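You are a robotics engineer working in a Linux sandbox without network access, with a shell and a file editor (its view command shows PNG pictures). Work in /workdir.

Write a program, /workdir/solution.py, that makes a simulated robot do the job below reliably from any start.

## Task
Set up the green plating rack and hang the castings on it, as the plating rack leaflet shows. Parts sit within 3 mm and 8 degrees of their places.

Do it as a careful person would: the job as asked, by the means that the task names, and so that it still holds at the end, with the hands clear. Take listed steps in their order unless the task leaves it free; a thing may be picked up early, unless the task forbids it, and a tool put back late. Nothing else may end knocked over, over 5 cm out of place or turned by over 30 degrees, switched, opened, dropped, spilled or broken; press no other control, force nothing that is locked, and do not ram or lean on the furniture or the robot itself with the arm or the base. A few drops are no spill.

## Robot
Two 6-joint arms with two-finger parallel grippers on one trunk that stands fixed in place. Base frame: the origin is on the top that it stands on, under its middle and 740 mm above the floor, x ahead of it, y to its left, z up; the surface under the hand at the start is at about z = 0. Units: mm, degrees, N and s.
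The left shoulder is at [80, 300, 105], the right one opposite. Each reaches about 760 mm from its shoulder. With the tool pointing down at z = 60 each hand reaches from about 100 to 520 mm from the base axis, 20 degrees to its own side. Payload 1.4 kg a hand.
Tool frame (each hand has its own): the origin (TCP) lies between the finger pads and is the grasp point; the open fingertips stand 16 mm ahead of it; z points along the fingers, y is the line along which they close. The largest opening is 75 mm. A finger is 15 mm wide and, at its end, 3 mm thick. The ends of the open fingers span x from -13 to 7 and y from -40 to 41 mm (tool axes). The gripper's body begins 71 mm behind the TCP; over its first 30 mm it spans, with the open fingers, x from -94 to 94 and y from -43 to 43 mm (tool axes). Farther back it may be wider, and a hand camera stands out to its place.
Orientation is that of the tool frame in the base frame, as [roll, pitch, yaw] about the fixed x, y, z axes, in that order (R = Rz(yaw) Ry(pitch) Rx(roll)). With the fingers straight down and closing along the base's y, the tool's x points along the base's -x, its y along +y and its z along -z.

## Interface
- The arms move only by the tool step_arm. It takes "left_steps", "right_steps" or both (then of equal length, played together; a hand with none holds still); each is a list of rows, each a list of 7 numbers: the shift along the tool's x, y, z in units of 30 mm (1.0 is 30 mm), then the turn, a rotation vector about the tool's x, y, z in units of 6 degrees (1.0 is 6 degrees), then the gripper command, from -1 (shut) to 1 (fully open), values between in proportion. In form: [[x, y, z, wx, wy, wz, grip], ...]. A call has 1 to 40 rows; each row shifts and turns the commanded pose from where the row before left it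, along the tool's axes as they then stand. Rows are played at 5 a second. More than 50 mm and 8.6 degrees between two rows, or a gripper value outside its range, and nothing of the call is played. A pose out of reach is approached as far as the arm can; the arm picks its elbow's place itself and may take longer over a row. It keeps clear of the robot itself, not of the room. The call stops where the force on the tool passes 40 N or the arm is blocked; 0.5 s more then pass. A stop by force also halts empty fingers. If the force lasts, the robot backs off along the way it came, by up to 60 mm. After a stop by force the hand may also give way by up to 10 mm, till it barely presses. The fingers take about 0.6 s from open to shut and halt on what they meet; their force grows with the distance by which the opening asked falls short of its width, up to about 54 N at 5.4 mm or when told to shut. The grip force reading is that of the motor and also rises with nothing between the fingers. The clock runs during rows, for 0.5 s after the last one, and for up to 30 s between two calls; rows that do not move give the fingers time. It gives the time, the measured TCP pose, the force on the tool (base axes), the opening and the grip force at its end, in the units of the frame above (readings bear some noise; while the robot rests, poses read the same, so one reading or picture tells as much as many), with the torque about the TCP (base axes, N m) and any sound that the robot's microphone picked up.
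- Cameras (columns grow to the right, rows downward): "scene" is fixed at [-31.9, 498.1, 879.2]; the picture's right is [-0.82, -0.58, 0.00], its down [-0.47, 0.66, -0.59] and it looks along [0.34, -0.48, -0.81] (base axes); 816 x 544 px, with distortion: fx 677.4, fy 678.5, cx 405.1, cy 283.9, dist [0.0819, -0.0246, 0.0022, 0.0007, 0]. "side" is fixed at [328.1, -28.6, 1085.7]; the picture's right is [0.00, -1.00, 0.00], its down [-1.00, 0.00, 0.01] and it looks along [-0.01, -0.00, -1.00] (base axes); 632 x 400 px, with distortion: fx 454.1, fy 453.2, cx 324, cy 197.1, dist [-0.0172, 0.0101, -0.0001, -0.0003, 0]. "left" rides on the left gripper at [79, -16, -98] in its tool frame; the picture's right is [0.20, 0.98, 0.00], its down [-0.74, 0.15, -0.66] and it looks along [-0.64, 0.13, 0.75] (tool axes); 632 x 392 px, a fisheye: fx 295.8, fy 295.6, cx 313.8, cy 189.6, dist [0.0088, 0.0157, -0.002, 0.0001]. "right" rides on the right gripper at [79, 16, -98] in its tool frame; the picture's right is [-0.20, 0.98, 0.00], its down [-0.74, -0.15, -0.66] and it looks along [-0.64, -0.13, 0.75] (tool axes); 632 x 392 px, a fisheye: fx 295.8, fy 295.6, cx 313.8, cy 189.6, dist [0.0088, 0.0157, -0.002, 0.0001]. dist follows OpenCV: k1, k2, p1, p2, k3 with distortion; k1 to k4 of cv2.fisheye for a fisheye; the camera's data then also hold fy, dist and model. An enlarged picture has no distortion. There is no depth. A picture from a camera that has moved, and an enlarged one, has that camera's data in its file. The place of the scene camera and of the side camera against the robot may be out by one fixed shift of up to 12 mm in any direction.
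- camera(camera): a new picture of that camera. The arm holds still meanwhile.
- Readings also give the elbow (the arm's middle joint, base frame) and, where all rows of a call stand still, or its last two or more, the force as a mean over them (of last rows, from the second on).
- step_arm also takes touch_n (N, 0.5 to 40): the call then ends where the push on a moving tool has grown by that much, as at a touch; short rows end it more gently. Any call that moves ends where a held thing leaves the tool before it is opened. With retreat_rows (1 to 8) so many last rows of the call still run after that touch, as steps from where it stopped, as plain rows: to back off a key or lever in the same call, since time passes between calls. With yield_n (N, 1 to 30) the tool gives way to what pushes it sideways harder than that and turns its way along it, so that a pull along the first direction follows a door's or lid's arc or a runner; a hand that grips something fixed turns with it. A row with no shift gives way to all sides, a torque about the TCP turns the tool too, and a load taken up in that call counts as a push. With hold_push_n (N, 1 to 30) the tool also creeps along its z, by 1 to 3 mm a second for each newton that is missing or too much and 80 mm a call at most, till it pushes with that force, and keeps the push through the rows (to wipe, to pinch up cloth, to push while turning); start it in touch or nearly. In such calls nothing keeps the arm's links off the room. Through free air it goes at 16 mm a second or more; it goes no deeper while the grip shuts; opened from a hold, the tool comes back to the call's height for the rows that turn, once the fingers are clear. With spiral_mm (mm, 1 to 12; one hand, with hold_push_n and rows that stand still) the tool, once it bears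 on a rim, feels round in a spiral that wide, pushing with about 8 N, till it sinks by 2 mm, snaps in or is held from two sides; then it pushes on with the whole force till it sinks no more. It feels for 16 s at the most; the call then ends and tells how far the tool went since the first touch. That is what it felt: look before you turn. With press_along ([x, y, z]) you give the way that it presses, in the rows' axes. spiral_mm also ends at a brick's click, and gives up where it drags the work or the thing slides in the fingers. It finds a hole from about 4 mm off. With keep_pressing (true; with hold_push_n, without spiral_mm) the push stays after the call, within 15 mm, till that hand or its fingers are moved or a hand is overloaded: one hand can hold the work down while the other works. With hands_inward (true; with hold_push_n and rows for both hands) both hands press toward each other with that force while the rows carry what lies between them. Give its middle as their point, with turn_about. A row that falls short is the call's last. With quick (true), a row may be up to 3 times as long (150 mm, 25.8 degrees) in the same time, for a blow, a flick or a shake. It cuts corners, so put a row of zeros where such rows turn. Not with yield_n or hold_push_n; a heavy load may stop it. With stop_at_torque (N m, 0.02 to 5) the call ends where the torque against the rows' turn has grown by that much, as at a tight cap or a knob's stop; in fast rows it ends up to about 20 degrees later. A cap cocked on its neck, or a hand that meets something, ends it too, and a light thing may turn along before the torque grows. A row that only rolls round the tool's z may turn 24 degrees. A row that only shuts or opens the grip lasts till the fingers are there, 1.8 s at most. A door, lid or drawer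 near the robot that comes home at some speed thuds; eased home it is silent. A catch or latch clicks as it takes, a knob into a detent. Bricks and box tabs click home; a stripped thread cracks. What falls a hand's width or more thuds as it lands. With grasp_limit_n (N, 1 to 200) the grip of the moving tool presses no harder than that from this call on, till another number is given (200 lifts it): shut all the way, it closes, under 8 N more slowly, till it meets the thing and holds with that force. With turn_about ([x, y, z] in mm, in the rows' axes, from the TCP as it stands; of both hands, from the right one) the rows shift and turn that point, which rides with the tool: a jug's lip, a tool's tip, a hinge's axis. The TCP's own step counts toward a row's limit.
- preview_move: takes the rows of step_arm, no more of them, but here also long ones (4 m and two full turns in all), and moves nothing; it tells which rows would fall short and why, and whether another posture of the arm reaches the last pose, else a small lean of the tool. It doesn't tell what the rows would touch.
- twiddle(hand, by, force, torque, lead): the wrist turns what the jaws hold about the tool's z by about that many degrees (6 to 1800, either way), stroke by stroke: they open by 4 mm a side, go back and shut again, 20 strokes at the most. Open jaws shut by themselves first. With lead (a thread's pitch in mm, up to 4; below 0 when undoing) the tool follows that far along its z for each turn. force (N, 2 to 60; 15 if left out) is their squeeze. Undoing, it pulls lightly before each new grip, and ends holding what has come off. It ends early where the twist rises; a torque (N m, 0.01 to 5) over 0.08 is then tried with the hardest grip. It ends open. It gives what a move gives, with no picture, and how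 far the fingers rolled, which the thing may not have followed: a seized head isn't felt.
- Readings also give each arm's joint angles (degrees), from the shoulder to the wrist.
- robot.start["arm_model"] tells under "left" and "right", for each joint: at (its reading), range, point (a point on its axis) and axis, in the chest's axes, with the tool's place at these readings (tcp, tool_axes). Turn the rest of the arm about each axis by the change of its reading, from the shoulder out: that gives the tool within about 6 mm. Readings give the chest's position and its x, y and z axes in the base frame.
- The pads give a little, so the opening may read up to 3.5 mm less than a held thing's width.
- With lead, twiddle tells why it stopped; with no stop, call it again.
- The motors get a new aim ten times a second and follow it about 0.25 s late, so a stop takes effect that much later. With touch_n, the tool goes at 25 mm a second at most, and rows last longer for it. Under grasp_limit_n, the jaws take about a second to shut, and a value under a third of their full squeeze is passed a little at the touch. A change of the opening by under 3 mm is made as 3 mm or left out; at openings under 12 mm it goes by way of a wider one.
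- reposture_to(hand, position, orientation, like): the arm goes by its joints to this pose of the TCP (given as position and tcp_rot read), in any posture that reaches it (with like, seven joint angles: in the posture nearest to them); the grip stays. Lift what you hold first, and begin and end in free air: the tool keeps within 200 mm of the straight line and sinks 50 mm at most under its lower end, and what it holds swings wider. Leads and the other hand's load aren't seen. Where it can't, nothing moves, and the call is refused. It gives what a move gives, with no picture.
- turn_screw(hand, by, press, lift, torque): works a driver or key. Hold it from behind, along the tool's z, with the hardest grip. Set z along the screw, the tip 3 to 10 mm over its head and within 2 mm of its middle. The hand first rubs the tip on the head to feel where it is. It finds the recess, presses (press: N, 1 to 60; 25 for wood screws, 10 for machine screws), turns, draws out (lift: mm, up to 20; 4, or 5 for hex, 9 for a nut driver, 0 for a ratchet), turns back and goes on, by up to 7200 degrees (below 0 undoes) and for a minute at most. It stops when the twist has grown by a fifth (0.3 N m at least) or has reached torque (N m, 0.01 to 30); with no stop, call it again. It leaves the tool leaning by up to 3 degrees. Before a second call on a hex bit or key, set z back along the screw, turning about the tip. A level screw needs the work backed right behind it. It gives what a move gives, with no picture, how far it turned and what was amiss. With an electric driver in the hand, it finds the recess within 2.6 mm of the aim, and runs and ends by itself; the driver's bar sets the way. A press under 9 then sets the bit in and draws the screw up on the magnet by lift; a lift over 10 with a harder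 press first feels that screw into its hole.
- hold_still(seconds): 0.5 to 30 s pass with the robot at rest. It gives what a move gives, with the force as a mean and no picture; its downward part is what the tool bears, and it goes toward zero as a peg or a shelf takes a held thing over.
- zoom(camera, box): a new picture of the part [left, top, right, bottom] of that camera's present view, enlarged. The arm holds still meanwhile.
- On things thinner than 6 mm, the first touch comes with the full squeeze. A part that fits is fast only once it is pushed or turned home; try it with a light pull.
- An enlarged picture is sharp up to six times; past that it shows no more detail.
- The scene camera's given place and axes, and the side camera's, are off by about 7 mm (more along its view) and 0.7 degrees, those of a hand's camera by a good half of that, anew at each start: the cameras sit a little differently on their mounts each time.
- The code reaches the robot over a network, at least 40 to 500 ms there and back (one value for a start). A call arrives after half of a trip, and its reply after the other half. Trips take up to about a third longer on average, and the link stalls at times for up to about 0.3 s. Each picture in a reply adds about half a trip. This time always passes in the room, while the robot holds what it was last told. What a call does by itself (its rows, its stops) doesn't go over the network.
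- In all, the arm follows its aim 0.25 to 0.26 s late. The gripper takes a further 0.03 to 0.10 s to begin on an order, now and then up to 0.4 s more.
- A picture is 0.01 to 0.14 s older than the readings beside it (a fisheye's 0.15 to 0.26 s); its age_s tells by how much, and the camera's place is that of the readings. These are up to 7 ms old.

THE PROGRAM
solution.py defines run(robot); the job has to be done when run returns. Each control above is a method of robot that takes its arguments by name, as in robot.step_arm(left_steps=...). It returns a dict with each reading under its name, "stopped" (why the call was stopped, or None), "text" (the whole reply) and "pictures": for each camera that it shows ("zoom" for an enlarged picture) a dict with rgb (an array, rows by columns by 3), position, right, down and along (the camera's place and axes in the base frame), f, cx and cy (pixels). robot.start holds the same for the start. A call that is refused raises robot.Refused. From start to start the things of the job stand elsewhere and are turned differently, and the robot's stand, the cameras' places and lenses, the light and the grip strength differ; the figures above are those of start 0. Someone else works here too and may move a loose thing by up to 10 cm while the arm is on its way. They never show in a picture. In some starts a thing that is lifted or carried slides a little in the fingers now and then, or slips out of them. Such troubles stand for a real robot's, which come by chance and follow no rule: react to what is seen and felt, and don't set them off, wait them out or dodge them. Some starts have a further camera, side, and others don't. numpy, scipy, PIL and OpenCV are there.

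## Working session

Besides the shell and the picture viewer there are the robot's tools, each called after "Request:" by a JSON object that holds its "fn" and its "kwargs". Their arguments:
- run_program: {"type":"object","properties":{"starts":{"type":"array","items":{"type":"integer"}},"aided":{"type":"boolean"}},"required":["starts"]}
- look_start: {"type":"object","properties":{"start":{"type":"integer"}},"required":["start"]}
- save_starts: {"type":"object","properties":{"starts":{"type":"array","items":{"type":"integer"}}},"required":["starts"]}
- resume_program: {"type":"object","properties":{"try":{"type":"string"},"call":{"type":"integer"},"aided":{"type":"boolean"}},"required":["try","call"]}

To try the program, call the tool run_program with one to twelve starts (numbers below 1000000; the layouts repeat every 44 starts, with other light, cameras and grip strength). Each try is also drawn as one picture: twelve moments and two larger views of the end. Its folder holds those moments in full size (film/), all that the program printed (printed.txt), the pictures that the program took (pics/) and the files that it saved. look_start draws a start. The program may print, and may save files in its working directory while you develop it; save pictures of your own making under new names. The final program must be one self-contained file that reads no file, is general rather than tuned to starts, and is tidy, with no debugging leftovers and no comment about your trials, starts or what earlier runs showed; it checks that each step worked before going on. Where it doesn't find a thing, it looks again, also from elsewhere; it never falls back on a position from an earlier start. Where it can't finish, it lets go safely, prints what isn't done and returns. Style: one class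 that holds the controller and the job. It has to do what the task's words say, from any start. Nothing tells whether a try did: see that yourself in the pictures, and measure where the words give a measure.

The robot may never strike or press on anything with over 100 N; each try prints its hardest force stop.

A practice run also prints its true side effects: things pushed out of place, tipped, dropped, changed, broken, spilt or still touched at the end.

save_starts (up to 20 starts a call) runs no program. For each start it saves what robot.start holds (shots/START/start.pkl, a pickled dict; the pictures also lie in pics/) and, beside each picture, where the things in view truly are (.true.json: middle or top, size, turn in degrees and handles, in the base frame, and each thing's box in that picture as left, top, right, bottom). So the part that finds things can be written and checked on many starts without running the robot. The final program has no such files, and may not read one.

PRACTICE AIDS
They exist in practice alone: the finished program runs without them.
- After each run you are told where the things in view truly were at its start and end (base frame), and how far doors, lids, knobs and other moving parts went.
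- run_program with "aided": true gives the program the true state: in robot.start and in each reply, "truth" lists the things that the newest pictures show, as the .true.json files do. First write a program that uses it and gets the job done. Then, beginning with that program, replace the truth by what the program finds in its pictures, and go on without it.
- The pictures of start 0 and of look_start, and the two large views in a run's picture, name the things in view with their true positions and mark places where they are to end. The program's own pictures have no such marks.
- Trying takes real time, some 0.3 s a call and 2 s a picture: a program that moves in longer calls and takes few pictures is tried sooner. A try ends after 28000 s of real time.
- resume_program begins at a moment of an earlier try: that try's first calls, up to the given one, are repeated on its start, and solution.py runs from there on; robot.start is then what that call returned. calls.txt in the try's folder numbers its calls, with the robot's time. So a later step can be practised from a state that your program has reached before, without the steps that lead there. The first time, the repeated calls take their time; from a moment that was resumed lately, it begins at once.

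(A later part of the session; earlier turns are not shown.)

Request:
{"fn": "run_program", "kwargs": {"starts": [3,4,5,25], "aided": true}}

```text
start 3: the program ran to its end; ended at 1550 s after 655 calls; force stops 0; side effects: none; picture: runs/033_start3/film.png
truly, at the start (base frame, mm): plating rack frame middle [330.0, 107.0, 108.0], turned -91.0 degrees; pronged bar middle [233.0, 267.0, 9.0], turned 1.0 degrees; pronged bar middle [328.0, 318.0, 9.0], turned 0.0 degrees; pronged bar middle [363.0, 376.0, 9.0], turned 7.0 degrees; cast ring middle [347.0, -239.0, 12.0], turned -121.0 degrees; cast ring middle [418.0, -107.0, 12.0], turned -85.0 degrees; cast ring middle [106.0, -70.0, 12.0], turned -178.0 degrees; cast ring middle [108.0, 48.0, 12.0], turned -13.0 degrees; cast medium hoop middle [246.0, -121.0, 20.0], turned -93.0 degrees; cast medium hoop middle [286.0, -123.0, 20.0], turned -93.0 degrees; cast medium hoop middle [326.0, -125.0, 20.0], turned -93.0 degrees; cast medium hoop middle [366.0, -127.0, 20.0], turned -93.0 degrees; cast large hoop middle [249.0, -65.0, 23.0], turned -93.0 degrees; cast large hoop middle [289.0, -67.0, 23.0], turned -93.0 degrees; cast large hoop middle [329.0, -69.0, 23.0], turned -93.0 degrees; cast large hoop middle [369.0, -71.0, 23.0], turned -93.0 degrees
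truly, at the end (base frame, mm): plating rack frame middle [330.0, 107.0, 108.0], turned -91.0 degrees; pronged bar middle [349.0, 107.0, 171.0], turned -91.0 degrees; pronged bar middle [304.0, 108.0, 121.0], turned -91.0 degrees; pronged bar middle [259.0, 109.0, 71.0], turned -91.0 degrees; cast ring middle [348.0, 81.0, 155.0], turned -90.0 degrees; cast ring middle [347.0, 30.0, 155.0], turned -91.0 degrees; cast ring middle [347.0, 134.0, 155.0], turned -92.0 degrees; cast ring middle [348.0, 185.0, 155.0], turned 90.0 degrees; cast medium hoop middle [304.0, 186.0, 102.0], turned -91.0 degrees; cast medium hoop middle [303.0, 134.0, 101.0], turned -91.0 degrees; cast medium hoop middle [302.0, 82.0, 101.0], turned -90.0 degrees; cast medium hoop middle [301.0, 30.0, 101.0], turned -91.0 degrees; cast large hoop middle [258.0, 187.0, 48.0], turned -91.0 degrees; cast large hoop middle [257.0, 31.0, 48.0], turned -92.0 degrees; cast large hoop middle [256.0, 135.0, 49.0], turned 90.0 degrees; cast large hoop middle [259.0, 82.0, 49.0], turned 89.0 degrees
b1.0/1 b0.2/1 b0.6/0 r1.4/3 r1.2/0 r1.1/1 r1.5/1 m0.0/0 m0.7/2 m0.5/1 m0.6/1 l0.0/0 l1.3/2 l1.7/2 l1.8/1 h1.5/2 h1.5/3

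start 4: the program ran to its end; ended at 55 s after 15 calls; force stops 0; side effects: none; picture: runs/033_start4/film.png
truly, at the start (base frame, mm): plating rack frame middle [329.0, 105.0, 108.0], turned -91.0 degrees; pronged bar middle [286.0, 298.0, 9.0], turned -6.0 degrees; pronged bar middle [280.0, 427.0, 9.0], turned -4.0 degrees; pronged bar middle [277.0, 367.0, 9.0], turned 1.0 degrees; cast ring middle [430.0, -181.0, 12.0], turned 131.0 degrees; cast ring middle [206.0, -34.0, 12.0], turned -60.0 degrees; cast ring middle [230.0, -253.0, 12.0], turned 158.0 degrees; cast ring middle [425.0, -46.0, 12.0], turned 8.0 degrees; cast medium hoop middle [255.0, -191.0, 20.0], turned -83.0 degrees; cast medium hoop middle [295.0, -186.0, 20.0], turned -83.0 degrees; cast medium hoop middle [335.0, -180.0, 20.0], turned -83.0 degrees; cast medium hoop middle [374.0, -175.0, 20.0], turned -83.0 degrees; cast large hoop middle [248.0, -135.0, 23.0], turned -83.0 degrees; cast large hoop middle [288.0, -130.0, 23.0], turned -83.0 degrees; cast large hoop middle [327.0, -125.0, 23.0], turned -83.0 degrees; cast large hoop middle [367.0, -120.0, 23.0], turned -83.0 degrees
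truly, at the end (base frame, mm): plating rack frame middle [329.0, 105.0, 108.0], turned -91.0 degrees; pronged bar middle [286.0, 298.0, 9.0], turned -6.0 degrees; pronged bar middle [280.0, 427.0, 9.0], turned -4.0 degrees; pronged bar middle [277.0, 367.0, 9.0], turned 1.0 degrees; cast ring middle [430.0, -181.0, 12.0], turned 131.0 degrees; cast ring middle [206.0, -34.0, 12.0], turned -60.0 degrees; cast ring middle [230.0, -253.0, 12.0], turned 158.0 degrees; cast ring middle [425.0, -46.0, 12.0], turned 8.0 degrees; cast medium hoop middle [255.0, -191.0, 20.0], turned -83.0 degrees; cast medium hoop middle [295.0, -186.0, 20.0], turned -83.0 degrees; cast medium hoop middle [335.0, -180.0, 20.0], turned -83.0 degrees; cast medium hoop middle [374.0, -175.0, 20.0], turned -83.0 degrees; cast large hoop middle [248.0, -135.0, 23.0], turned -83.0 degrees; cast large hoop middle [288.0, -130.0, 23.0], turned -83.0 degrees; cast large hoop middle [327.0, -125.0, 23.0], turned -83.0 degrees; cast large hoop middle [367.0, -120.0, 23.0], turned -83.0 degrees
b- b- b- r- r- r- r- m- m- m- m- l- l- l- l- h- h-

start 5: the program ran to its end; ended at 1544 s after 708 calls; force stops 0; side effects: none; picture: runs/033_start5/film.png
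truly, at the start (base frame, mm): plating rack frame middle [367.0, 85.0, 108.0], turned -92.0 degrees; pronged bar middle [393.0, 256.0, 9.0], turned -175.0 degrees; pronged bar middle [263.0, 324.0, 9.0], turned 2.0 degrees; pronged bar middle [450.0, 404.0, 9.0], turned 174.0 degrees; cast ring middle [239.0, -228.0, 12.0], turned -157.0 degrees; cast ring middle [461.0, -271.0, 12.0], turned 84.0 degrees; cast ring middle [429.0, -308.0, 12.0], turned -90.0 degrees; cast ring middle [291.0, -256.0, 12.0], turned -158.0 degrees; cast medium hoop middle [301.0, -145.0, 20.0], turned -91.0 degrees; cast medium hoop middle [341.0, -146.0, 20.0], turned -91.0 degrees; cast medium hoop middle [381.0, -147.0, 20.0], turned -91.0 degrees; cast medium hoop middle [421.0, -148.0, 20.0], turned -91.0 degrees; cast large hoop middle [302.0, -89.0, 23.0], turned -91.0 degrees; cast large hoop middle [342.0, -90.0, 23.0], turned -91.0 degrees; cast large hoop middle [382.0, -91.0, 23.0], turned -91.0 degrees; cast large hoop middle [422.0, -92.0, 23.0], turned -91.0 degrees
truly, at the end (base frame, mm): plating rack frame middle [367.0, 85.0, 108.0], turned -92.0 degrees; pronged bar middle [385.0, 84.0, 171.0], turned -92.0 degrees; pronged bar middle [340.0, 87.0, 121.0], turned -92.0 degrees; pronged bar middle [295.0, 88.0, 71.0], turned -92.0 degrees; cast ring middle [385.0, 162.0, 155.0], turned -91.0 degrees; cast ring middle [381.0, 6.0, 155.0], turned 87.0 degrees; cast ring middle [383.0, 58.0, 155.0], turned -92.0 degrees; cast ring middle [384.0, 110.0, 155.0], turned -92.0 degrees; cast medium hoop middle [341.0, 165.0, 101.0], turned -91.0 degrees; cast medium hoop middle [340.0, 113.0, 101.0], turned -92.0 degrees; cast medium hoop middle [337.0, 61.0, 101.0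], turned -91.0 degrees; cast medium hoop middle [337.0, 9.0, 101.0], turned -92.0 degrees; cast large hoop middle [296.0, 166.0, 48.0], turned -91.0 degrees; cast large hoop middle [294.0, 114.0, 48.0], turned -91.0 degrees; cast large hoop middle [292.0, 62.0, 49.0], turned -94.0 degrees; cast large hoop middle [290.0, 10.0, 48.0], turned -94.0 degrees
b0.9/1 b0.9/1 b0.7/1 r0.8/2 r0.8/1 r0.6/0 r0.3/0 m0.0/0 m1.3/2 m1.2/2 m1.1/1 l0.0/0 l1.4/1 l0.0/0 l0.5/2 h1.7/3 h1.3/2

start 25: the program ran to its end; ended at 1710 s after 651 calls; force stops 0; side effects: none; picture: runs/033_start25/film.png
truly, at the start (base frame, mm): plating rack frame middle [340.0, 90.0, 108.0], turned -90.0 degrees; pronged bar middle [279.0, 262.0, 9.0], turned -1.0 degrees; pronged bar middle [268.0, 318.0, 9.0], turned -2.0 degrees; pronged bar middle [227.0, 400.0, 9.0], turned -16.0 degrees; cast ring middle [419.0, -131.0, 12.0], turned 46.0 degrees; cast ring middle [93.0, -54.0, 12.0], turned 47.0 degrees; cast ring middle [414.0, -193.0, 12.0], turned 178.0 degrees; cast ring middle [351.0, -261.0, 12.0], turned 157.0 degrees; cast medium hoop middle [217.0, -143.0, 20.0], turned -85.0 degrees; cast medium hoop middle [257.0, -139.0, 20.0], turned -85.0 degrees; cast medium hoop middle [296.0, -136.0, 20.0], turned -85.0 degrees; cast medium hoop middle [336.0, -133.0, 20.0], turned -85.0 degrees; cast large hoop middle [212.0, -87.0, 23.0], turned -85.0 degrees; cast large hoop middle [252.0, -84.0, 23.0], turned -85.0 degrees; cast large hoop middle [292.0, -80.0, 23.0], turned -85.0 degrees; cast large hoop middle [332.0, -77.0, 23.0], turned -85.0 degrees
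truly, at the end (base frame, mm): plating rack frame middle [340.0, 90.0, 108.0], turned -90.0 degrees; pronged bar middle [269.0, 91.0, 71.0], turned -90.0 degrees; pronged bar middle [359.0, 91.0, 171.0], turned -90.0 degrees; pronged bar middle [314.0, 91.0, 121.0], turned -90.0 degrees; cast ring middle [358.0, 13.0, 155.0], turned -90.0 degrees; cast ring middle [357.0, 169.0, 155.0], turned -89.0 degrees; cast ring middle [357.0, 65.0, 155.0], turned 90.0 degrees; cast ring middle [356.0, 117.0, 155.0], turned 90.0 degrees; cast medium hoop middle [312.0, 13.0, 101.0], turned -91.0 degrees; cast medium hoop middle [312.0, 65.0, 101.0], turned -91.0 degrees; cast medium hoop middle [312.0, 169.0, 101.0], turned -89.0 degrees; cast medium hoop middle [312.0, 117.0, 101.0], turned -91.0 degrees; cast large hoop middle [267.0, 168.0, 48.0], turned -90.0 degrees; cast large hoop middle [268.0, 12.0, 48.0], turned -92.0 degrees; cast large hoop middle [267.0, 117.0, 48.0], turned -90.0 degrees; cast large hoop middle [267.0, 65.0, 49.0], turned 91.0 degrees
b0.7/0 b0.6/1 b1.1/2 r1.0/2 r0.9/0 r0.6/1 r1.5/1 m0.9/1 m1.2/1 m0.9/1 m1.1/0 l0.5/2 l1.1/1 l1.0/1 l0.7/1 h1.5/3 h1.3/2
```

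```bash
cd /workdir && cut -c1-220 runs/033_start4/printed.txt | head -30; ./lg.sh 33.4 | cut -c1-200 | head -40; ls runs/033_start4 runs/033_start4/pics; for s in 3 5 25; do echo == $s; cut -c1-150 runs/033_start$s/printed.txt; done
```

```text
b- b- b- r- r- r- r- m- m- m- m- l- l- l- l- h- h-
[2] fit#0 fingers dark .90 n187 [3.21 -1.28 .44 -.16 .15 .17]
[5] fit#1 fingers dark .77 n188 [-2.13 .79 -.38 -.04 -.03 -.08]
[7] find_rack
[7] travel left
[8] travel right
[8] travel left
[9] !! travel no clear way for the right arm
[9] !! find_rack no clear way for the right arm
[9] PRINT no clear way for the right arm 
[10] find_rack
[10] travel left
[11] travel right
[11] travel left
[12] !! travel no clear way for the right arm
[12] !! find_rack no clear way for the right arm
[12] PRINT no clear way for the right arm 
[13] find_rack
[13] travel left
[14] travel right
[14] travel left
[15] !! travel no clear way for the right arm
[15] !! find_rack no clear way for the right arm
[15] PRINT no clear way for the right arm 
[15] PRINT not done: a bar is missing from the rack 
[15] PRINT not done: a bar is missing from the rack 
[15] PRINT not done: a bar is missing from the rack 
[15] PRINT not done: a ring is missing from the rack 
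[15] PRINT not done: a ring is missing from the rack 
[15] PRINT not done: a ring is missing from the rack 
[15] PRINT not done: a ring is missing from the rack 
[15] PRINT not done: a medium hoop is missing from the rack 
[15] PRINT not done: a medium hoop is missing from the rack 
[15] PRINT not done: a medium hoop is missing from the rack 
[15] PRINT not done: a medium hoop is missing from the rack 
[15] PRINT not done: a large hoop is missing from the rack 
[15] PRINT not done: a large hoop is missing from the rack 
[15] PRINT not done: a large hoop is missing from the rack 
[15] PRINT not done: a large hoop is missing from the rack 
[15] PRINT not done: a hook is missing from the rack 
[15] PRINT not done: a hook is missing from the rack 
runs/033_start4:
calls.txt
dbg.pkl
film
film.png
log.txt
obs0000.pkl
pics
printed.txt
solution.py

runs/033_start4/pics:
000_left.json
000_left.png
000_right.json
000_right.png
000_scene.json
000_scene.png
000_side.json
000_side.png
002_zoom.json
002_zoom.png
006_zoom.json
006_zoom.png
009_zoom.json
009_zoom.png
014_zoom.json
014_zoom.png
019_zoom.json
019_zoom.png
== 3
b1.0/1 b0.2/1 b0.6/0 r1.4/3 r1.2/0 r1.1/1 r1.5/1 m0.0/0 m0.7/2 m0.5/1 m0.6/1 l0.0/0 l1.3/2 l1.7/2 l1.8/1 h1.5/2 h1.5/3
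== 5
b0.9/1 b0.9/1 b0.7/1 r0.8/2 r0.8/1 r0.6/0 r0.3/0 m0.0/0 m1.3/2 m1.2/2 m1.1/1 l0.0/0 l1.4/1 l0.0/0 l0.5/2 h1.7/3 h1.3/2
== 25
b0.7/0 b0.6/1 b1.1/2 r1.0/2 r0.9/0 r0.6/1 r1.5/1 m0.9/1 m1.2/1 m0.9/1 m1.1/0 l0.5/2 l1.1/1 l1.0/1 l0.7/1 h1.5/3 h1.3/2
```

```bash
cd /workdir && cat src/p4.py
```

```text
    # ------------------------------------------------------------ looking

    def camera_pose(self, name):
        if name in self.fixed:
            return self.fixed[name]
        arm = self.arms[name == 'right']
        return self.tool_pose(arm) @ arm.mount

    def raw_pixels(self, name, points):
        """Where points lie in a camera's own, distorted picture, and which of them are inside it."""
        lens, local = self.lenses[name], apply(inv(self.camera_pose(name)), points)
        local[:, 2] = np.maximum(local[:, 2], norm(local[:, :2], axis=1) / (1.1 if name in self.fixed else 5))
        matrix = np.array([[lens['f'], 0, lens['cx']], [0, lens.get('fy', lens['f']), lens['cy']], [0, 0, 1.]])
        dist = np.array(lens.get('dist', np.zeros(5)), float)
        model = cv2.fisheye if len(dist) == 4 else cv2
        at = model.projectPoints(local[:, None], np.zeros(3), np.zeros(3), matrix, dist)[0][:, 0]
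        return at, ((at > 0) & (at < lens['rgb'].shape[1::-1])).all(1)

    def take_view(self, name, middle, size, focal_limit=np.inf, before=None):
        """An enlarged picture of that part of the camera's own."""
        whole = np.array(self.lenses[name]['rgb'].shape[1::-1])
        largest = whole if name in self.fixed else whole[[1, 1]]
        size = largest * np.clip((size / largest).max(), whole[0] / 6 / largest[0], 1)
        corner = np.clip(middle - size / 2, 0, whole - size)
        picture = self.robot.zoom(camera=name, box=[int(v) for v in (*corner, *(corner + size))])['pictures']['zoom']
        scale = min(1., focal_limit / picture['f'])
        view = Bag(name=name, rgb=cv2.resize(picture['rgb'], None, fx=scale, fy=scale, interpolation=cv2.INTER_AREA),
                   f=picture['f'] * scale, centre=(np.array([picture['cx'], picture['cy']]) + .5) * scale - .5,
                   pose=self.camera_pose(name), cache={})
        view.hidden = self.robot_mask(view, before=before)
        return view

    def robot_mask(self, view, postures=None, before=None):
        """What the robot covers in a view, as it stands or with these arms, joint readings and tool poses."""
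        postures = postures or [(arm, arm.q, self.tool_pose(arm)) for arm in self.arms]
        balls = np.vstack([MAST] + [self.body_balls(arm, q, tool, 0, 0) for arm, q, tool in postures if arm.name != view.name])
        balls = balls[(balls[:, 3] > 15) & (apply(inv(view.pose), balls[:, :3])[:, 2] > balls[:, 3])]
        hulls = balls[:, None, :3] + balls[:, None, 3:] * 1.15 * unit([*CORNERS, *np.eye(3), *-np.eye(3)])
        mask = paint(view, hulls, before=before)
        for arm, _, tool in postures:
            mask |= grown(paint(view, hand_shape(arm.opening).hulls, tool), 1.5 + view.f / norm((tool - view.pose)[:3, 3]))
        return mask

    def look_at(self, name, points, margin, detail=5):
        """A view of these points and so many mm around them, with at most `detail` pixels a mm."""
        at, inside = self.raw_pixels(name, points)
        if not inside.any():
            inside[:] = True
        camera = self.camera_pose(name)[:3, 3]
        rays = np.asarray(points)[inside] - camera
        distance, farthest = np.percentile(norm(rays, axis=1), [50, 100])
        low, high = at[inside].min(0), at[inside].max(0)
        return self.take_view(name, (low + high) / 2, high - low + 2 * margin * self.lenses[name]['f'] / distance,
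                              detail * distance, camera + unit(rays.mean(0)) * farthest)

    def wide_views(self, name):
        width, height = self.lenses[name]['rgb'].shape[1::-1]
        middles = [width / 2] if name in self.fixed else [.37 * width, .63 * width]
        return [self.take_view(name, np.array([x, height / 2]), np.array([width, height])) for x in middles]

    def masked(self, view, *shown, margin=2):
        """What the robot and the known things, other than the tray and those `shown`, cover in a view."""
        mask = np.zeros_like(view.hidden)
        for thing in self.things:
            if thing.kind != 'tray' and all(thing is not x for x in shown):
                paint(view, SHAPES[thing.kind].hulls, thing.pose, mask)
        return grown(mask, margin) | view.hidden

    def masked_for(self, view, part):
        """What hides a part in a view, or would be taken for it."""
        mask, colour = np.zeros_like(view.hidden), SHAPES[part.kind].colour
        for thing in self.things:
            if thing is not part:
                shape = SHAPES[thing.kind]
                alike = colour == shape.colour or {colour, shape.colour} == {'copper', 'gold'}
                paint(view, shape.hulls, thing.pose, mask, None if alike else part.pose[:3, 3])
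        return grown(mask, 2) | view.hidden

    def carry_along(self):
        """Brings up to date the poses of the rack, of what is on it and of what the hands hold."""
        self.rack.pose = frame(*self.errors[-3:-1], rz=self.errors[-1])
        for thing in self.things:
            if thing.seat:
                thing.pose = self.rack.pose @ thing.on_rack
        for arm in self.arms:
            if arm.held:
                arm.held.pose = self.tool_pose(arm) @ arm.hold

    # ------------------------------------------------------------ the rack as a gauge

    def doubt_rack(self, shift, turn):
        self.errors_cov[-3:, -3:] += np.diag(np.square([shift, shift, turn]))

    def move_rack_to(self, pose):
        self.errors[-3:] = *pose[:2, 3], heading(pose)
        self.doubt_rack(8, 2)
        self.carry_along()

    def find_rack(self):
        """Looks for the frame anywhere on the table."""
        for y in (0, 150, -200):
            self.uncover(frame(350, y))
            for name in sorted(self.fixed, reverse=True):
                guesses = rack_guesses(self.wide_views(name)[0], .55)
                for guess in guesses:
                    view = self.look_at(name, apply(guess, SHAPES['frame'].balls[:, :3]), 40)
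                    found = best_fit(view, SHAPES['frame'], guesses, [9, 9, 9, .7, .7, 4], view.hidden)
                    if found.score > .6 and found.score * found.count > 190:
                        self.move_rack_to(found.pose)
                        return
        raise Setback('the rack is not to be seen')

    def check_rack(self):
        """Looks for the frame anew if the last overviews don't show it where it was."""
        fits = [fit(view, SHAPES['frame'], self.rack.pose, spread([2.5, 2.5, .5, .1, .1, .5]), self.masked(view, self.rack), (4, 3))
                for view in self.overviews]
        found = max(fits, key=lambda found: found.count)
        if found.count > 150 and (found.score < .6 or norm((found.pose - self.rack.pose)[:3, 3]) > 6):
            self.find_rack()

    def gauge_shape(self):
        """The frame together with the bars that sit in it."""
        frame_shape, bar = SHAPES['frame'], SHAPES['bar']
        shifts = [thing.seat.pose[:3, 3] for thing in self.seated('bar')]
        edges = bar.edges[abs(bar.edges[:, 1]) < 96][::2]
        return union([Bag(edges=frame_shape.edges, hulls=frame_shape.hulls, boxes=[])]
                     + [Bag(edges=edges + np.r_[shift, np.zeros(10)], hulls=bar.hulls + shift, boxes=[])
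                        for shift in shifts], 'green')

    def error_rows(self, pose_for):
        """How a pose that depends on the errors moves with each of them."""
        back = inv(pose_for(self.errors))
        return np.array([twist(back @ pose_for(self.errors + nudge)) / .05 for nudge in .05 * np.eye(len(self.errors))]).T

    def correct_arm(self, arm, seen, surveyed):
        """Corrects an arm's errors by how far from its surveyed place the hand sees a point."""
        rider = inv(self.tool_pose(arm)) @ frame(*seen)
        rows = self.error_rows(lambda errors: self.tool_pose(arm, errors=errors) @ rider)[:3]
        weight, miss = inv(rows @ self.errors_cov @ rows.T + np.diag(np.square([2.5, 2.5, 1.2]))), surveyed - seen
        gain = self.errors_cov @ rows.T @ weight
        self.errors += gain @ miss / max(1, np.sqrt(miss @ weight @ miss / 15))
        self.errors_cov -= gain @ rows @ self.errors_cov
        self.carry_along()

    def sight_rack(self, arm, near=None):
        """Measures the rack with a hand's camera, which corrects both the rack's pose and the arm's errors."""
        arm.trim = np.eye(4)
        self.carry_along()
        points, lens = apply(self.rack.pose, SHAPES['frame'].balls[:, :3]), self.lenses[arm.name]
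        if near is None:
            at, inside = self.raw_pixels(arm.name, points)
            column = np.clip(at[inside, 0].mean() - lens['cx'], -70, 70) if inside.any() else 0
            view = self.take_view(arm.name, np.array([lens['cx'] + column, lens['cy']]), np.full(2, np.inf))
        else:
            view = self.look_at(arm.name, np.vstack([points[norm(points - near, axis=1) < 135], near + 25 * CORNERS]), 8)
        shape = self.gauge_shape()

        def seen(errors):
            return inv(self.tool_pose(arm, errors=errors) @ arm.mount) @ frame(*errors[-3:-1], rz=errors[-1])

        before = self.errors.copy(), self.errors_cov.copy()
        for doubt, noise in (((.2, .05), .4), ((1, .3), 1.2), ((6, 2), 1.2), (None, 1.2)):
            if doubt:
                self.doubt_rack(*doubt)
            else:
                self.move_rack_to(best_fit(view, shape, rack_guesses(view), [6, 6, 2, .5, .5, 4],
                                           view.hidden).pose)
            rows = self.error_rows(seen)
            cov = rows @ self.errors_cov @ rows.T + spread([noise] * 3 + [noise / 3] * 3, inv(seen(self.errors)))
            found = fit(view, shape, self.rack.pose, cov, self.masked(view, self.rack, *self.seated('bar')),
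                        (20, 15, 11, 8, 6, 4, 3, 3))
            change = twist(inv(self.rack.pose) @ found.pose)
            if found.score > .55 and found.count > 40 and change @ inv(cov) @ change < 30:
                gain = self.errors_cov @ rows.T @ inv(cov)
                self.errors += gain @ change
                self.errors_cov -= gain @ (cov - found.cov) @ gain.T
                self.carry_along()
                view.pose = self.rack.pose @ inv(found.pose) @ view.pose
                arm.trim = inv(self.tool_pose(arm)) @ view.pose @ inv(arm.mount)
                self.carry_along()
                return view
        self.errors, self.errors_cov = before
        self.carry_along()
        raise Setback(f'the {arm.name} hand does not see the rack where it was')

    def sight_fingers(self, arm):
        """Measures how a hand's camera sits on it."""
        shape, tool = hand_shape(arm.opening), self.tool_pose(arm)
        view = self.look_at(arm.name, apply(tool, shape.edges[:, :3]), 13)
        carry, nothing = carrier(arm.mount), np.zeros_like(view.hidden)
        cov = carry @ arm.mount_cov @ carry.T
        loose = cov + spread([.2, .2, .6, .05, .05, .05], arm.mount)
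        starts = [slide(view, shape, tool @ frame(*depth * arm.mount[:3, 2]), loose, nothing)
                  for depth in np.linspace(-4.5, 4.5, 15) * np.sqrt(arm.mount_cov[2, 2])]
        found = fit(view, shape, tool, loose, nothing, (16, 12, 9, 7, 5, 4, 3), max(starts, key=lambda start: start[0])[1])
        if found.score > .6:
            gain = cov @ inv(loose)
            arm.mount = inv(frame(*gain @ twist(inv(tool) @ found.pose))) @ arm.mount
            arm.mount_cov = inv(carry) @ (cov - gain @ (loose - found.cov) @ gain.T) @ inv(carry).T

    def viewpoints(self, arm):
        """Postures, well clear of everything and unlike each other, from which a hand sees the whole rack."""
        others = self.robot_balls([self.other(arm)])
        rng, middle, good = np.random.default_rng(0), apply(self.rack.pose, [0, 0, 110]), []
        for q in rng.uniform([-75, -22, 70, 25, -45, -80], [75, 25, 125, 82, 45, 80], (2500, 6)):
            tool = self.tool_pose(arm, q)
            seen = apply(inv(tool @ arm.mount), middle)
            if 230 < norm(seen) < 430 and (abs(seen[:2] / seen[2] - [0, -.15]) < [.45, .25]).all() and seen[2] > 0:
                balls = self.body_balls(arm, q, tool, 75)
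                sideways = abs(balls[:, 1] - (middle[1] + 300 * arm.side) / 2).max() - abs(middle[1] - 300 * arm.side) / 2
                if balls[:, 2].min() > 105 and sideways < 90 and balls[:, 0].max() < middle[0] + 30 \
                        and self.gap(balls, others - [0, 0, 0, 20], enough=45) >= 45:
                    good.append(q)
        chosen = sorted(good, key=lambda q: norm(q - arm.q))[:1]
        while good and len(chosen) < 7:
            chosen.append(max(good, key=lambda q: min(norm(q - taken) for taken in chosen)))
        return chosen

    def calibrate_arm(self, arm):
        sightings = 0
        for q in self.viewpoints(arm):
            try:
                self.travel(arm, q, 75)
                if arm.mount_cov[2, 2] > .5 ** 2:
                    self.sight_fingers(arm)
                self.sight_rack(arm)
                sightings += 1
            except Setback as setback:
                print(setback)
            if sightings == 5:
                break
        self.park(arm)

    def gauged_view(self, name):
        """A fixed camera's view of the rack, with the camera's pose measured against it; None if that fails."""
        view = self.look_at(name, apply(self.rack.pose, SHAPES['frame'].balls[:, :3]), 30)
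        cov = spread([8, 8, 10, .6, .6, .6], inv(self.rack.pose) @ view.pose)
        found = fit(view, self.gauge_shape(), self.rack.pose, cov, self.masked(view, self.rack, *self.seated('bar')))
        view.pose = self.rack.pose @ inv(found.pose) @ view.pose
        view.marks = np.float32(project(view, apply(self.rack.pose, CORNERS[::2] * [85, 125, 0])))
        return view if found.score > .5 and found.count > 200 else None

    # ------------------------------------------------------------ finding the loose parts

    def loose(self, kind):
        return [thing for thing in self.things if thing.kind == kind and not thing.seat]

    def seated(self, kind):
        return [thing for thing in self.things if thing.kind == kind and thing.seat]

    def missing(self, kind):
        return sum(seat.kind == kind for seat in self.seats) - sum(thing.kind == kind for thing in self.things)

    def is_wanted(self, kind, pose):
        """Whether a part seen there would be a new one, at a place that the hands have not found empty twice."""
        return (self.missing(kind) > 0 and all(norm((thing.pose - pose)[:3, 3]) > 15 for thing in self.loose(kind))
                and sum(norm(place - pose[:3, 3]) < 10 for place in self.empty_places) < 2)

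    def note(self, kind, pose):
        self.things.append(Bag(kind=kind, pose=pose, seat=None, on_rack=None))

    def forget(self, thing):
        self.things = [other for other in self.things if other is not thing]
        self.in_doubt = True
        if thing.seat:
            thing.seat.thing = None

    def top_under(self, point):
        """The height of the tray, of the rack's plate or of the table at a point."""
        tops = [(tray.pose, [80, 76], 12.) for tray in self.loose('tray')] + [(self.rack.pose, [85, 125], 4.)]
        return next((top for pose, half, top in tops if (abs(apply(inv(pose), point)[:2]) < half).all()), 0.)

    def identify(self, view, kind, blob):
        """The pose in which a part of this kind explains a patch best."""
        shape, hidden, top = SHAPES[kind], self.masked(view), self.top_under(blob.middle)
        pixel, guesses = project(view, blob.middle), []
        if kind == 'bar':
            spare = max(0, 231 - blob.length) / 2
            turns = [frame(rz=blob.heading + 90) @ frame(y=shift) for shift in {0, -spare, spare}]
        else:
            turns = [frame(rz=yaw) for yaw in range(0, 360 if kind == 'hook' else 180, 15)]
        for number, rest in enumerate(resting(kind)):
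            in_slot = kind in RADIUS and number == 0 and top == 12
            for turn in turns[:1] if kind in RADIUS and number else turns:
                pose = frame(z=5 if in_slot else top) @ turn @ rest
                middle = pose[:3, :3] @ shape.edges[:, :3].mean(0) + [0, 0, pose[2, 3]]
                guesses.append(frame(*(ground(view, pixel, middle[2]) - middle)) @ pose)
        found = best_fit(view, shape, guesses, [4, 4, 1, 1.5, 1.5, 3 if kind == 'bar' else 9], hidden)
        if kind == 'bar':
            turned = frame(*found.pose[:3, 3], rz=180) @ frame(*-found.pose[:3, 3]) @ found.pose
            found.pose = max(found.pose, turned, key=lambda pose: support(view, SHAPES['prongs'], pose, hidden))
        return found

    def tray_places(self, wide):
        """Sets of poses to try for the tray: the one in which it was last seen, then those that a wide view suggests."""
        yield from ([tray.pose] for tray in self.loose('tray'))
        allowed = (MAP_CELLS[..., :2] @ self.walls[:, :2].T + self.walls[:, 2] < -30).all(-1)
        allowed &= (norm(MAP_CELLS, axis=-1) < 750) & (MAP_CELLS[..., 0] > 100)
        for guess in tray_guesses(wide, self.masked(wide), allowed):
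            yield [guess @ frame(rz=turn) for turn in (0, 90, -7, 83, 7, 97)]

    def find_tray(self, wide):
        """Finds the tray and the hoops that stand in its slots."""
        for guesses in self.tray_places(wide):
            view = self.look_at(wide.name, apply(guesses[0], SHAPES['tray'].hulls[0]), 30)
            found = best_fit(view, SHAPES['tray'], guesses, [4, 4, .7, .2, .2, 3], self.masked(view))
            if found.count < 90 and len(guesses) == 1:
                return
            if found.count >= 90 and found.score > .75:
                break
        else:
            return
        pose = max(found.pose, found.pose @ frame(rz=180), key=lambda way:
                   sum(support(view, SHAPES[kind], way @ slot, view.hidden) for kind, slot in TRAY_SLOTS)
                   + sum(2 * way[:, 0] @ tray.pose[:, 0] for tray in self.loose('tray')))
        if not self.loose('tray'):
            self.note('tray', pose)
        tray = self.loose('tray')[0]
        if wide.name in self.fixed or norm((pose - tray.pose)[:3, 3]) > 15:
            tray.pose = pose
        for kind, slot in TRAY_SLOTS:
            if self.is_wanted(kind, pose @ slot):
                hidden = self.masked(view)
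                found = fit(view, SHAPES[kind], pose @ slot, spread([1, 1.5, .7, .1, .1, .1]), hidden)
                if found.score > .45 and found.count > 40 and stands_out(view, SHAPES[kind], found.pose, hidden):
                    self.note(kind, found.pose)

    def silver_blobs(self, wide):
        """Where silver hoops were set down, and small patches that are lighter and no warmer than what is around."""
        size = 2 * int(8 * wide.f / norm((wide.pose - self.rack.pose)[:3, 3])) + 1
        light = ndimage.white_tophat(tint(wide, 'silver'), size) > .13
        cool = tint(wide, 'copper') < cv2.blur(tint(wide, 'copper'), (4 * size, 4 * size)) + .005
        patches = ndimage.binary_closing(light & cool & (self.masked(wide) == 0), np.ones((size * 2 // 3,) * 2))
        return ([Bag(middle=pose[:3, 3], heading=0., length=36., width=36.) for kind, pose in self.set_aside
                 if kind == 'large hoop' and sample(wide.hidden, project(wide, pose[None, None, :3, 3]), 1) == 0]
                + [blob for blob in blobs(wide, patches, 10) if 22 < blob.length < 70 and norm(blob.middle) < 600])

    def warm_blobs(self, wide):
        found = [blob for blob in blobs(wide, (tint(wide, 'copper') > .22) & (self.masked(wide) == 0), 10)
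                 if 14 < blob.length < 110]
        for blob in found:
            red, green, blue = blob.rgb
            blob.hue = (green - blue) / (red - blue)
            blob.gold = blob.hue > .56
        return [blob for blob in found if blob.hue > .18]

    def find_parts(self, wide):
        """Adds the parts that a wide view shows and that are not known yet."""
        if self.missing('medium hoop') or self.missing('large hoop'):
            self.find_tray(wide)
        self.map_clutter()
        green = (tint(wide, 'green') > .14) & (self.masked(wide, margin=3) == 0)
        leads = [(blob, ['bar']) for blob in blobs(wide, green, 9) if 110 < blob.length < 300 and blob.width < 60]
        leads += [(blob, ['medium hoop'] if blob.gold else ['ring', 'hook']) for blob in self.warm_blobs(wide)]
        if self.searched_all or any(tried.kind == 'large hoop' for tried in self.tries):
            leads += [(blob, ['large hoop']) for blob in self.silver_blobs(wide)]
        for blob, kinds in sorted(leads, key=lambda lead: self.clutter_at(lead[0].middle)):
            if not any(self.missing(kind) for kind in kinds) or self.clutter_at(blob.middle) > 22:
                continue
            ends = apply(frame(*blob.middle, rz=blob.heading), CORNERS * [blob.length / 2, blob.width / 2, 0])
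            view = self.look_at(wide.name, ends, 35)
            kind, found = max(((kind, self.identify(view, kind, blob)) for kind in kinds), key=lambda x: x[1].score)
            share = found.count / outline_length(view, SHAPES[kind], found.pose)
            if share > .35 and found.score > max(.62, 1.1 - .6 * share) and self.is_wanted(kind, found.pose) \
                    and stands_out(view, SHAPES[kind], found.pose, self.masked(view)):
                self.note(kind, found.pose)

    def clutter_at(self, point):
        """How deep a point lies within things that are not the job's."""
        cell = np.round((point[:2] - MAP_LOW) / MAP_CELL).astype(int)
        return self.clutter_depth[tuple(cell)] if ((cell >= 0) & (cell < self.clutter_depth.shape)).all() else np.inf

    def seen_cells(self, masks):
        return np.any([sample(np.uint8(mask), project(view, MAP_CELLS)) > 0 for view, mask in zip(self.overviews, masks)], 0)

    def map_walls(self):
        """Takes a wall to stand wherever the bare table is seen to end at a wide, plain surface."""
        bare = ndimage.binary_opening(self.seen_cells(view.bare for view in self.overviews), np.ones((5, 5)))
        plain = ndimage.binary_opening(self.seen_cells(view.plain for view in self.overviews), np.ones((13, 13)))
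        sides = ConvexHull(np.vstack([HOME_GROUND, MAP_CELLS[bare][:, :2]])).equations
        beyond = MAP_CELLS[..., :2] @ sides[:, :2].T + sides[:, 2]
        strips = np.where(abs(beyond.max(-1) - 90) < 80, beyond.argmax(-1), -1)
        self.walls = sides[[plain[strips == k].sum() > .15 * (strips == k).sum() for k in range(len(sides))]]

    def map_clutter(self):
        """Maps where no fixed camera sees the bare table: leaflets, walls and whatever else stands about."""
        self.map_walls()
        for view in self.overviews:
            paint(view, [CORNERS * [88, 128, 5]], self.rack.pose, view.known)
            for thing in self.things:
                view.known |= grown(paint(view, SHAPES[thing.kind].hulls, thing.pose), 4)
        bare = self.seen_cells(view.bare for view in self.overviews)
        self.open_table = ndimage.binary_erosion(ndimage.binary_closing(bare, np.ones((8, 8))), iterations=2)
        taken = self.seen_cells(view.taken & (view.known == 0) for view in self.overviews)
        clutter = cv2.morphologyEx((taken & ~bare).astype(np.uint8), cv2.MORPH_OPEN, np.ones((2, 2), np.uint8))
        clutter = ndimage.binary_fill_holes(cv2.morphologyEx(clutter, cv2.MORPH_CLOSE, np.ones((5, 5), np.uint8)))
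        clutter = ndimage.binary_opening(clutter, np.ones((4, 4)))
        if clutter.any():
            inside = ndimage.distance_transform_edt(clutter) * MAP_CELL
            outside, nearest = ndimage.distance_transform_edt(~clutter, return_indices=True)
            labels = ndimage.label(clutter)[0]
            self.clutter_depth = inside - outside * MAP_CELL
            self.clutter_tall = np.isin(labels, labels[inside > 36])[tuple(nearest)] & (MAP_CELLS[..., 0] > 130)

    def overview(self, name):
        """A fixed camera's whole view, which is kept for the map."""
        wide = self.wide_views(name)[0]
        wide.bare, wide.taken, wide.plain = table_and_clutter(wide)
        wide.known = wide.hidden.copy()
        self.overviews = self.overviews[-5:] + [wide]
        return wide

    def survey(self):
        """Looks afresh, from one stance of the arms after another, until every loose part is known."""
        self.things = [thing for thing in self.things if thing.seat or thing.kind not in PARTS]
        self.overviews, self.in_doubt = [], False
        hands = [arm.name for arm in self.arms]
        stances = [(None, self.fixed), ((-45, 45), [*self.fixed, *hands]), ((0, 0), [*hands, *self.fixed]),
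                   ((-75, 75), hands), ((40, -40), [*hands, *self.fixed]), ((75, 0), self.fixed)]
        for swings, names in stances:
            if swings:
                for arm, swing in zip(self.arms, swings):
                    self.park(arm, swing)
            else:
                self.uncover(self.rack.pose)
            wides = {name: [self.overview(name)] for name in names if name in self.fixed}
            if len(self.overviews) == len(self.fixed):
                self.check_rack()
            for name in names:
                for wide in wides.get(name) or self.wide_views(name):
                    self.find_parts(wide)
                    if not any(self.missing(kind) for kind in PARTS):
                        self.map_clutter()
                        return
        self.empty_places, self.searched_all = [], True

    def raise_arm(self, arm):
        self.get_in_step(arm)
        self.sight_fingers(arm)
        self.drive(arm, [arm.q + [0, -22, 0, 0, 0, 0], PARKED - [0, 0, 15, 0, 0, 0], PARKED])

    def get_ready(self):
        """Finds the rack, and calibrates the arms and the cameras on it."""
        for name in self.fixed:
            self.overview(name)
        self.map_walls()
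        self.find_rack()
        self.things = [self.rack]
        for arm in self.arms:
            self.calibrate_arm(arm)
        self.map_clutter()
        self.uncover(self.rack.pose)
        for name in self.fixed:
            if view := self.gauged_view(name):
                self.fixed[name] = view.pose
```

```bash
cd /workdir && cat a23.py; cat v.py | head -60; cat src/dbg.txt | head -130
```

```text
from fake import *
D=load(sys.argv[1]);j=object.__new__(Fake);vars(j).update(D['st']);j.robot=Rb()
s=next(s for s in j.seats if not s.thing);k=s.kind
print(j.errors[-3:],[j.errors[a.part][:6].round(1) for a in j.arms])
fin=[(a,i,g,r) for a in j.arms for i,g in enumerate(GRASPS[k]) if (r:=j.best_seating(a,s,g))];print(k,'fin',' '.join(f'{a.name[0]}{i}:{r.cost:.0f}' for a,i,g,r in fin))
for y in range(-120,121,20):
    t=j.best_turn(s,y);print(y,t and (t.arm.name[0],round(t.cost)),' '.join(f'{a.name[0]}{i}:{r.cost:.0f}' for a in j.arms for i,g in enumerate(GRASPS[k]) if (r:=j.best_reach(a,k,j.rack.pose@s.aim@frame(rz=y),g,True,None))))
im=mapim(j,2);im[cv2.resize(j.open_table.astype(np.uint8),None,fx=2,fy=2)[::-1,::-1]>0,2]+=40
for t in j.loose(k):
    fi=[(a,i,g,r) for a in j.arms for i,g in enumerate(SHIFTING_GRASPS[k]) if (r:=j.best_reach(a,k,t.pose,g,False,t))];P=list(j.free_places(t))
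    print(' ',t.pose[:2,3].round(),round(heading(t.pose)),'first',' '.join(f'{a.name[0]}{i}' for a,i,g,r in fi),'places',len(P))
show([im[:,130:-130]],1)
"""v.py run fit-numbers... | who=NAME | view=N | map"""
from dv import *
def rundir(r):
    a=str(r).split('.');return glob.glob(f'/workdir/runs/{int(a[0]):03d}_'+('start'+a[1] if a[1:] else '*'))[0]
def load(r):
    D=pickle.load(open(rundir(r)+'/dbg.pkl','rb'))
    if 'obs' not in D: D['obs']=[o for p in sorted(glob.glob(rundir(r)+'/obs*.pkl')) for o in pickle.load(open(p,'rb'))]
    return D
def fitview(D,n):
    f=D['fits'][n];v=getview(D,f['v']);v.pose=f['cam'];return f,v,cv2.imdecode(f['hidden'],0),{**SHAPES,'cbar':CLOSE_UPS['bar']}.get(f['kind']) or (hand_shape(75.) if f['kind']=='dark' else SHAPES['frame'])
def fitim(D,n,S):
    f,v,h,sh=fitview(D,n);return over(v,[(sh,f['pose'])],S,hidden=h,txt=f"#{n} {f['who']} {f['score']:.2f}")
def getview(D,i):
    o=D['obs'][i];return Bag(name=o['name'],rgb=cv2.imdecode(o['jpg'],1),f=o['f'],centre=o['centre'],pose=o['pose'],cache={},hidden=cv2.imdecode(o['hidden'],0),id=i)
def job(D):
    j=object.__new__(PlatingRackJob);vars(j).update(D['st']);return j
def mapim(j,z=2):
    d=j.clutter_depth;im=np.dstack([(d>0)*np.where(j.clutter_tall,200,110)+30]*3).astype(np.uint8);im=cv2.resize(im,None,fx=z,fy=z,interpolation=0)
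    for t in j.things:
        for H in apply(t.pose,SHAPES[t.kind].hulls): cv2.fillConvexPoly(im,cv2.convexHull(((H[:,:2]-MAP_LOW)[:,::-1]/MAP_CELL*z).astype(np.int32)),{'green':(0,200,0),'pale':(90,60,60),'silver':(255,255,255)}.get(SHAPES[t.kind].colour,(0,140,255)))
    return im[::-1,::-1].copy()
if __name__=='__main__':
    ims=[];S=400;N=4
    for a in sys.argv[1:]:
        if a[0]=='r' and a[1].isdigit(): D=load(a[1:])
        elif a[0]=='s' and a[1:].isdigit(): S=int(a[1:]);N=1600//S
        elif a=='map': m=mapim(job(D));ims.append(cv2.resize(m,None,fx=S/800,fy=S/800,interpolation=cv2.INTER_AREA))
        elif a[0]=='v': ims.append(over(getview(D,int(a[1:])),[],S,txt=a))
        else:
            F=[int(a)] if a.isdigit() else range(*map(int,a.split(':'))) if ':' in a else [n for n,f in enumerate(D['fits']) if a in f['who']+' '+f['kind']]
            ims+=[fitim(D,n,S) for n in F]
    show(ims,min(N,len(ims)))
def fullview(r,D,i,pxmm,T=None,cam=None):
    o=D['obs'][i];p=sorted(glob.glob(rundir(r)+'/pics/*zoom*.png'),key=lambda s:int(s.split('/')[-1].split('_')[0]))[i];rgb=cv2.imread(p)[...,::-1];v=getview(D,i);k=rgb.shape[1]/v.rgb.shape[1];J=json.load(open(p[:-4]+'.json'))
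    k=min(1,pxmm*norm(T[:3,3]-cam[:3,3])/J['f']);w=mkview(dict(J,rgb=np.ascontiguousarray(rgb)),cam,k);w.hidden=cv2.resize(v.hidden,w.rgb.shape[1::-1],interpolation=0);w.name=v.name;return w

# ---- development logging
import pickle,time,sys,traceback,os
np.set_printoptions(suppress=True,linewidth=200,precision=2)
LOG=open('log.txt','w');T0=time.time();D=Bag(near=0,tc=0,tm={},rack=None,n=0,calls=0,t=0,fits=[],obs=[],mv=[])
_print=print
def L(*a): _print(f'[{D.calls} {D.t:.0f}s/{time.time()-T0:.0f}]',*a,file=LOG,flush=True)
def print(*a): L('PRINT',*a,'CRASH '+traceback.format_exc() if isinstance(a[0],FAILED_MEASURES) else '')
class Spy:
    def __init__(s,r): s.r=r;s.start=r.start;s.Refused=r.Refused
    def __getattr__(s,n):
        def f(**k):
            t0=time.time();r=getattr(s.r,n)(**k);D.tm[n]=D.tm.get(n,0)+np.array([1,time.time()-t0]);D.calls+=1;D.t=r.get('t',D.t)
            for t in r.get('truth') or []:
                if 'frame' in t['name'] and D.rack and t!=D.rack: L('!! RACK MOVED',t['centre'],t['yaw'],t['tilt'])
            if r.get('truth'): D.tc=D.calls;D.truth=r['truth'];D.rack=next((t for t in D.truth if 'frame' in t['name']),D.rack)
            if n!='zoom':
                D.last=r;ex=[l for l in r['text'].split('\n') if not l.startswith(('left_','right_','t:','chest','left joints','right joints','every row','stops so far'))]
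                if ex: L('  text',n,ex)
            return r
        return f
_fit,_best=fit,best_fit
def rec(view,shape,r,hidden,guess,cov):
    who=next(n for i in range(2,9) if (n:=sys._getframe(i).f_code.co_name) not in('<genexpr>','tipped','likeliest','fit','best_fit'));k=next((k for k,s in [*SHAPES.items(),('cbar',CLOSE_UPS['bar'])] if s is shape),shape.colour);n=len(D.fits)
    L(f'  fit#{n} {who} {k} v{view.id}{view.name} sc {r.score:.2f} n{r.count}',twist(inv(guess)@r.pose) if cov is not None else np.r_[r.pose[:3,3],heading(r.pose)].round(1))
    D.fits.append(dict(v=view.id,kind=k,who=who,pose=r.pose,guess=guess,cov=cov,cam=view.pose.copy(),score=r.score,count=r.count,hidden=cv2.imencode('.png',hidden)[1]))
def fit(view,shape,guess,cov,hidden,*a,**k):
    r=_fit(view,shape,guess,cov,hidden,*a,**k)
    if 'start' not in k and sys._getframe(1).f_code.co_name!='remeasure': rec(view,shape,r,hidden,guess,cov)
    return r
def best_fit(view,shape,guesses,sig,hidden):
    r=_best(view,shape,guesses,sig,hidden);rec(view,shape,r,hidden,guesses,None);return r
def truly(seat):
    if not D.rack or seat.kind=='hook': return ''
    S=frame(*D.rack['centre'][:2],rz=D.rack['yaw']+90)@seat.pose@frame(-11*(seat.kind=='bar'))
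    c=[np.r_[apply(inv(S),t['centre']),(t['yaw']-D.rack['yaw']+90)%180-90,t.get('tilt',0)] for t in D.truth if t['name'].endswith(seat.kind)]
    return 'TRUE '+str(min(c,key=lambda e:norm(e[:3])).round(1)) if c else ''
class Dbg(PlatingRackJob):
    def take_view(s,*a):
        v=super().take_view(*a);v.id=D.n;D.n+=1
        D.obs.append(dict(name=v.name,jpg=cv2.imencode('.jpg',v.rgb,[1,90,cv2.IMWRITE_JPEG_SAMPLING_FACTOR,cv2.IMWRITE_JPEG_SAMPLING_FACTOR_444])[1],f=v.f,centre=v.centre,pose=v.pose,hidden=cv2.imencode('.png',v.hidden)[1],call=D.calls));return v
    def sight_rack(s,arm,*a):
        v=super().sight_rack(arm,*a);D.mv.append(('rack',arm.name,arm.q,arm.aim,arm.play,inv(s.rack.pose)@v.pose,arm.mount));L('  rack',s.errors[-3:],'trim',twist(arm.trim));return v
    def drive(s,arm,path,pace=30.,free=True):
        q0,a0=arm.q,arm.aim;super().drive(arm,path,pace,free);D.mv.append(('drive',arm.name,q0,a0,np.array(path),arm.aim,arm.q,pace,free))
    def settle(s,arm,target,about,tol,*a,**k):
        e=lambda:twist(inv(about)@s.tool_pose(arm)@inv(target)@about);e0=e();c=D.calls;super().settle(arm,target,about,tol,*a,**k);L('  settle',D.calls-c,e0.round(1),'->',e().round(1),'F',D.last[arm.name+'_force'])
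    def plan(s,seat):
        p=super().plan(seat)
        if p: L('  ->',p.arm.name,p.thing.pose[:3,3].round(),'grasp',twist(p.grasp.pose).round(),'via',p.via is not None and (p.via[:3,3].round(),round(heading(p.via))),round(p.cost,1))
        return p
    def inspect(s,arm,seat):
        super().inspect(arm,seat);seat.kind in RADIUS or not seat.thing or L('  MISS',seat.kind,(inv(seat.pose)@seat.thing.on_rack)[:3,3].round(1),np.round(s.seat_miss(seat),1),'yaw %.0f'%((heading(seat.thing.on_rack)+90)%180-90),truly(seat))
    def set_grip(s,arm,o): super().set_grip(arm,o);L('  grip',o,arm.opening,truly(D.seat) if o and s.busy and D.near else '')
    def bring(s,arm,p,*a,**k):
        r=super().bring(arm,p,*a,**k);D.near=1;D.lm=(s.held_miss(arm,p).round(1),truly(D.seat))
        if not r: L('  BLOCKED',*D.lm,'F',D.last[arm.name+'_force'])
        return r
    def touch_down(s,arm,t):
        r=super().touch_down(arm,t);L('  TOUCH %.1f'%r,twist(inv(t)@s.tool_pose(arm)).round(1),'F',D.last[arm.name+'_force']);return r
    def let_go(s,arm):
        if D.near: L('  before',*D.lm)
        super().let_go(arm)
    def remeasure(s,t,views):
        r=super().remeasure(t,views);t.sc=r.score
        for v in views: D.fits.append(dict(v=v.id,kind=t.kind,who='review',pose=r.pose,guess=t.pose,cov=None,cam=v.pose.copy(),score=r.score,count=r.count,hidden=cv2.imencode('.png',s.masked_for(v,t))[1]))
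        return r
    def review(s):
        super().review()
        if D.tc<D.calls-2: s.set_grip(s.arms[0],s.arms[0].grip)
        for t in s.seats:
            if t.thing and (t.kind==D.seat.kind or not s.is_done(t)): L('  REVIEW',t.kind,(inv(t.pose)@t.thing.on_rack)[:3,3].round(1),'%.0f'%s.seat_miss(t)[1],'yaw %.0f s%.2f'%((heading(t.thing.on_rack)+90)%180-90,t.thing.sc),truly(t))
    def sight_at_rack(s,arm,t,*a):
        r=super().sight_at_rack(arm,t,*a)
        if arm.held: L('  seen',r,(inv(D.seat.pose)@inv(s.rack.pose)@t.pose)[:3,3].round(1),truly(D.seat))
        return r
    def sight_part(s,arm,t,*a):
        r=super().sight_part(arm,t,*a);c=[x['centre']+[x['yaw'],x.get('tilt',0)] for x in getattr(D,'truth',[]) if x['name'].endswith(t.kind)]
        if c: L('  is',min(c,key=lambda x:norm(x[:3]-t.pose[:3,3])))
        return r
    def correct_arm(s,arm,a,b):
        t=s.tool_pose(arm);super().correct_arm(arm,a,b);L('  CORRECT',arm.name,b.round(),(b-a).round(1),(apply(s.tool_pose(arm)@inv(t),a)-a).round(1))
    def work_on(s,seat):
        D.seat=seat;D.near=0;super().work_on(seat)
    def recover(s):
        D.bad=getattr(D,'bad',0)+1
        if D.bad>MAXBAD or sum(len(a.bumps) for a in s.arms)>4: raise KeyError('enough')
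        super().recover()
    def dump(s):
        st={k:v for k,v in vars(s).items() if k not in('robot','lenses')}
        for v in s.overviews: v.cache={}
        for k in range(0,len(D.obs),200): pickle.dump(D.obs[k:k+200],open(f'obs{k:04d}.pkl','wb'))
        pickle.dump(dict(fits=D.fits,mv=D.mv,st=st,truth=getattr(D,'truth',None)),open('dbg.pkl','wb'))
def traced(name):
    f=getattr(Dbg,name)
    def g(s,*a,**k):
        L(name,*[getattr(x,'name',None) or getattr(x,'kind','') for x in a if isinstance(x,Bag)])
        try: return f(s,*a,**k)
        except Setback as e: L('!!',name,e);raise
    setattr(Dbg,name,g)
for n in('find_rack','calibrate_arm','survey','travel','pick','seat_part','set_down','recover','plan','inspect','turn_hook','take_out','shift_casting','review'):
    if hasattr(Dbg,n): traced(n)
def run(robot):
    if NOSIDE: robot.start['pictures'].pop('side',None)
    j=Dbg(Spy(robot))
    try: main(j)
    except Exception: L(traceback.format_exc());_print(traceback.format_exc()[-90:])
    finally: L('TIME',D.tm);j.dump();sys.stdout.write(' '.join(f'{s.kind[0]}{"%.1f/%.0f"%j.seat_miss(s) if s.thing else "-"}' for s in j.seats))
```

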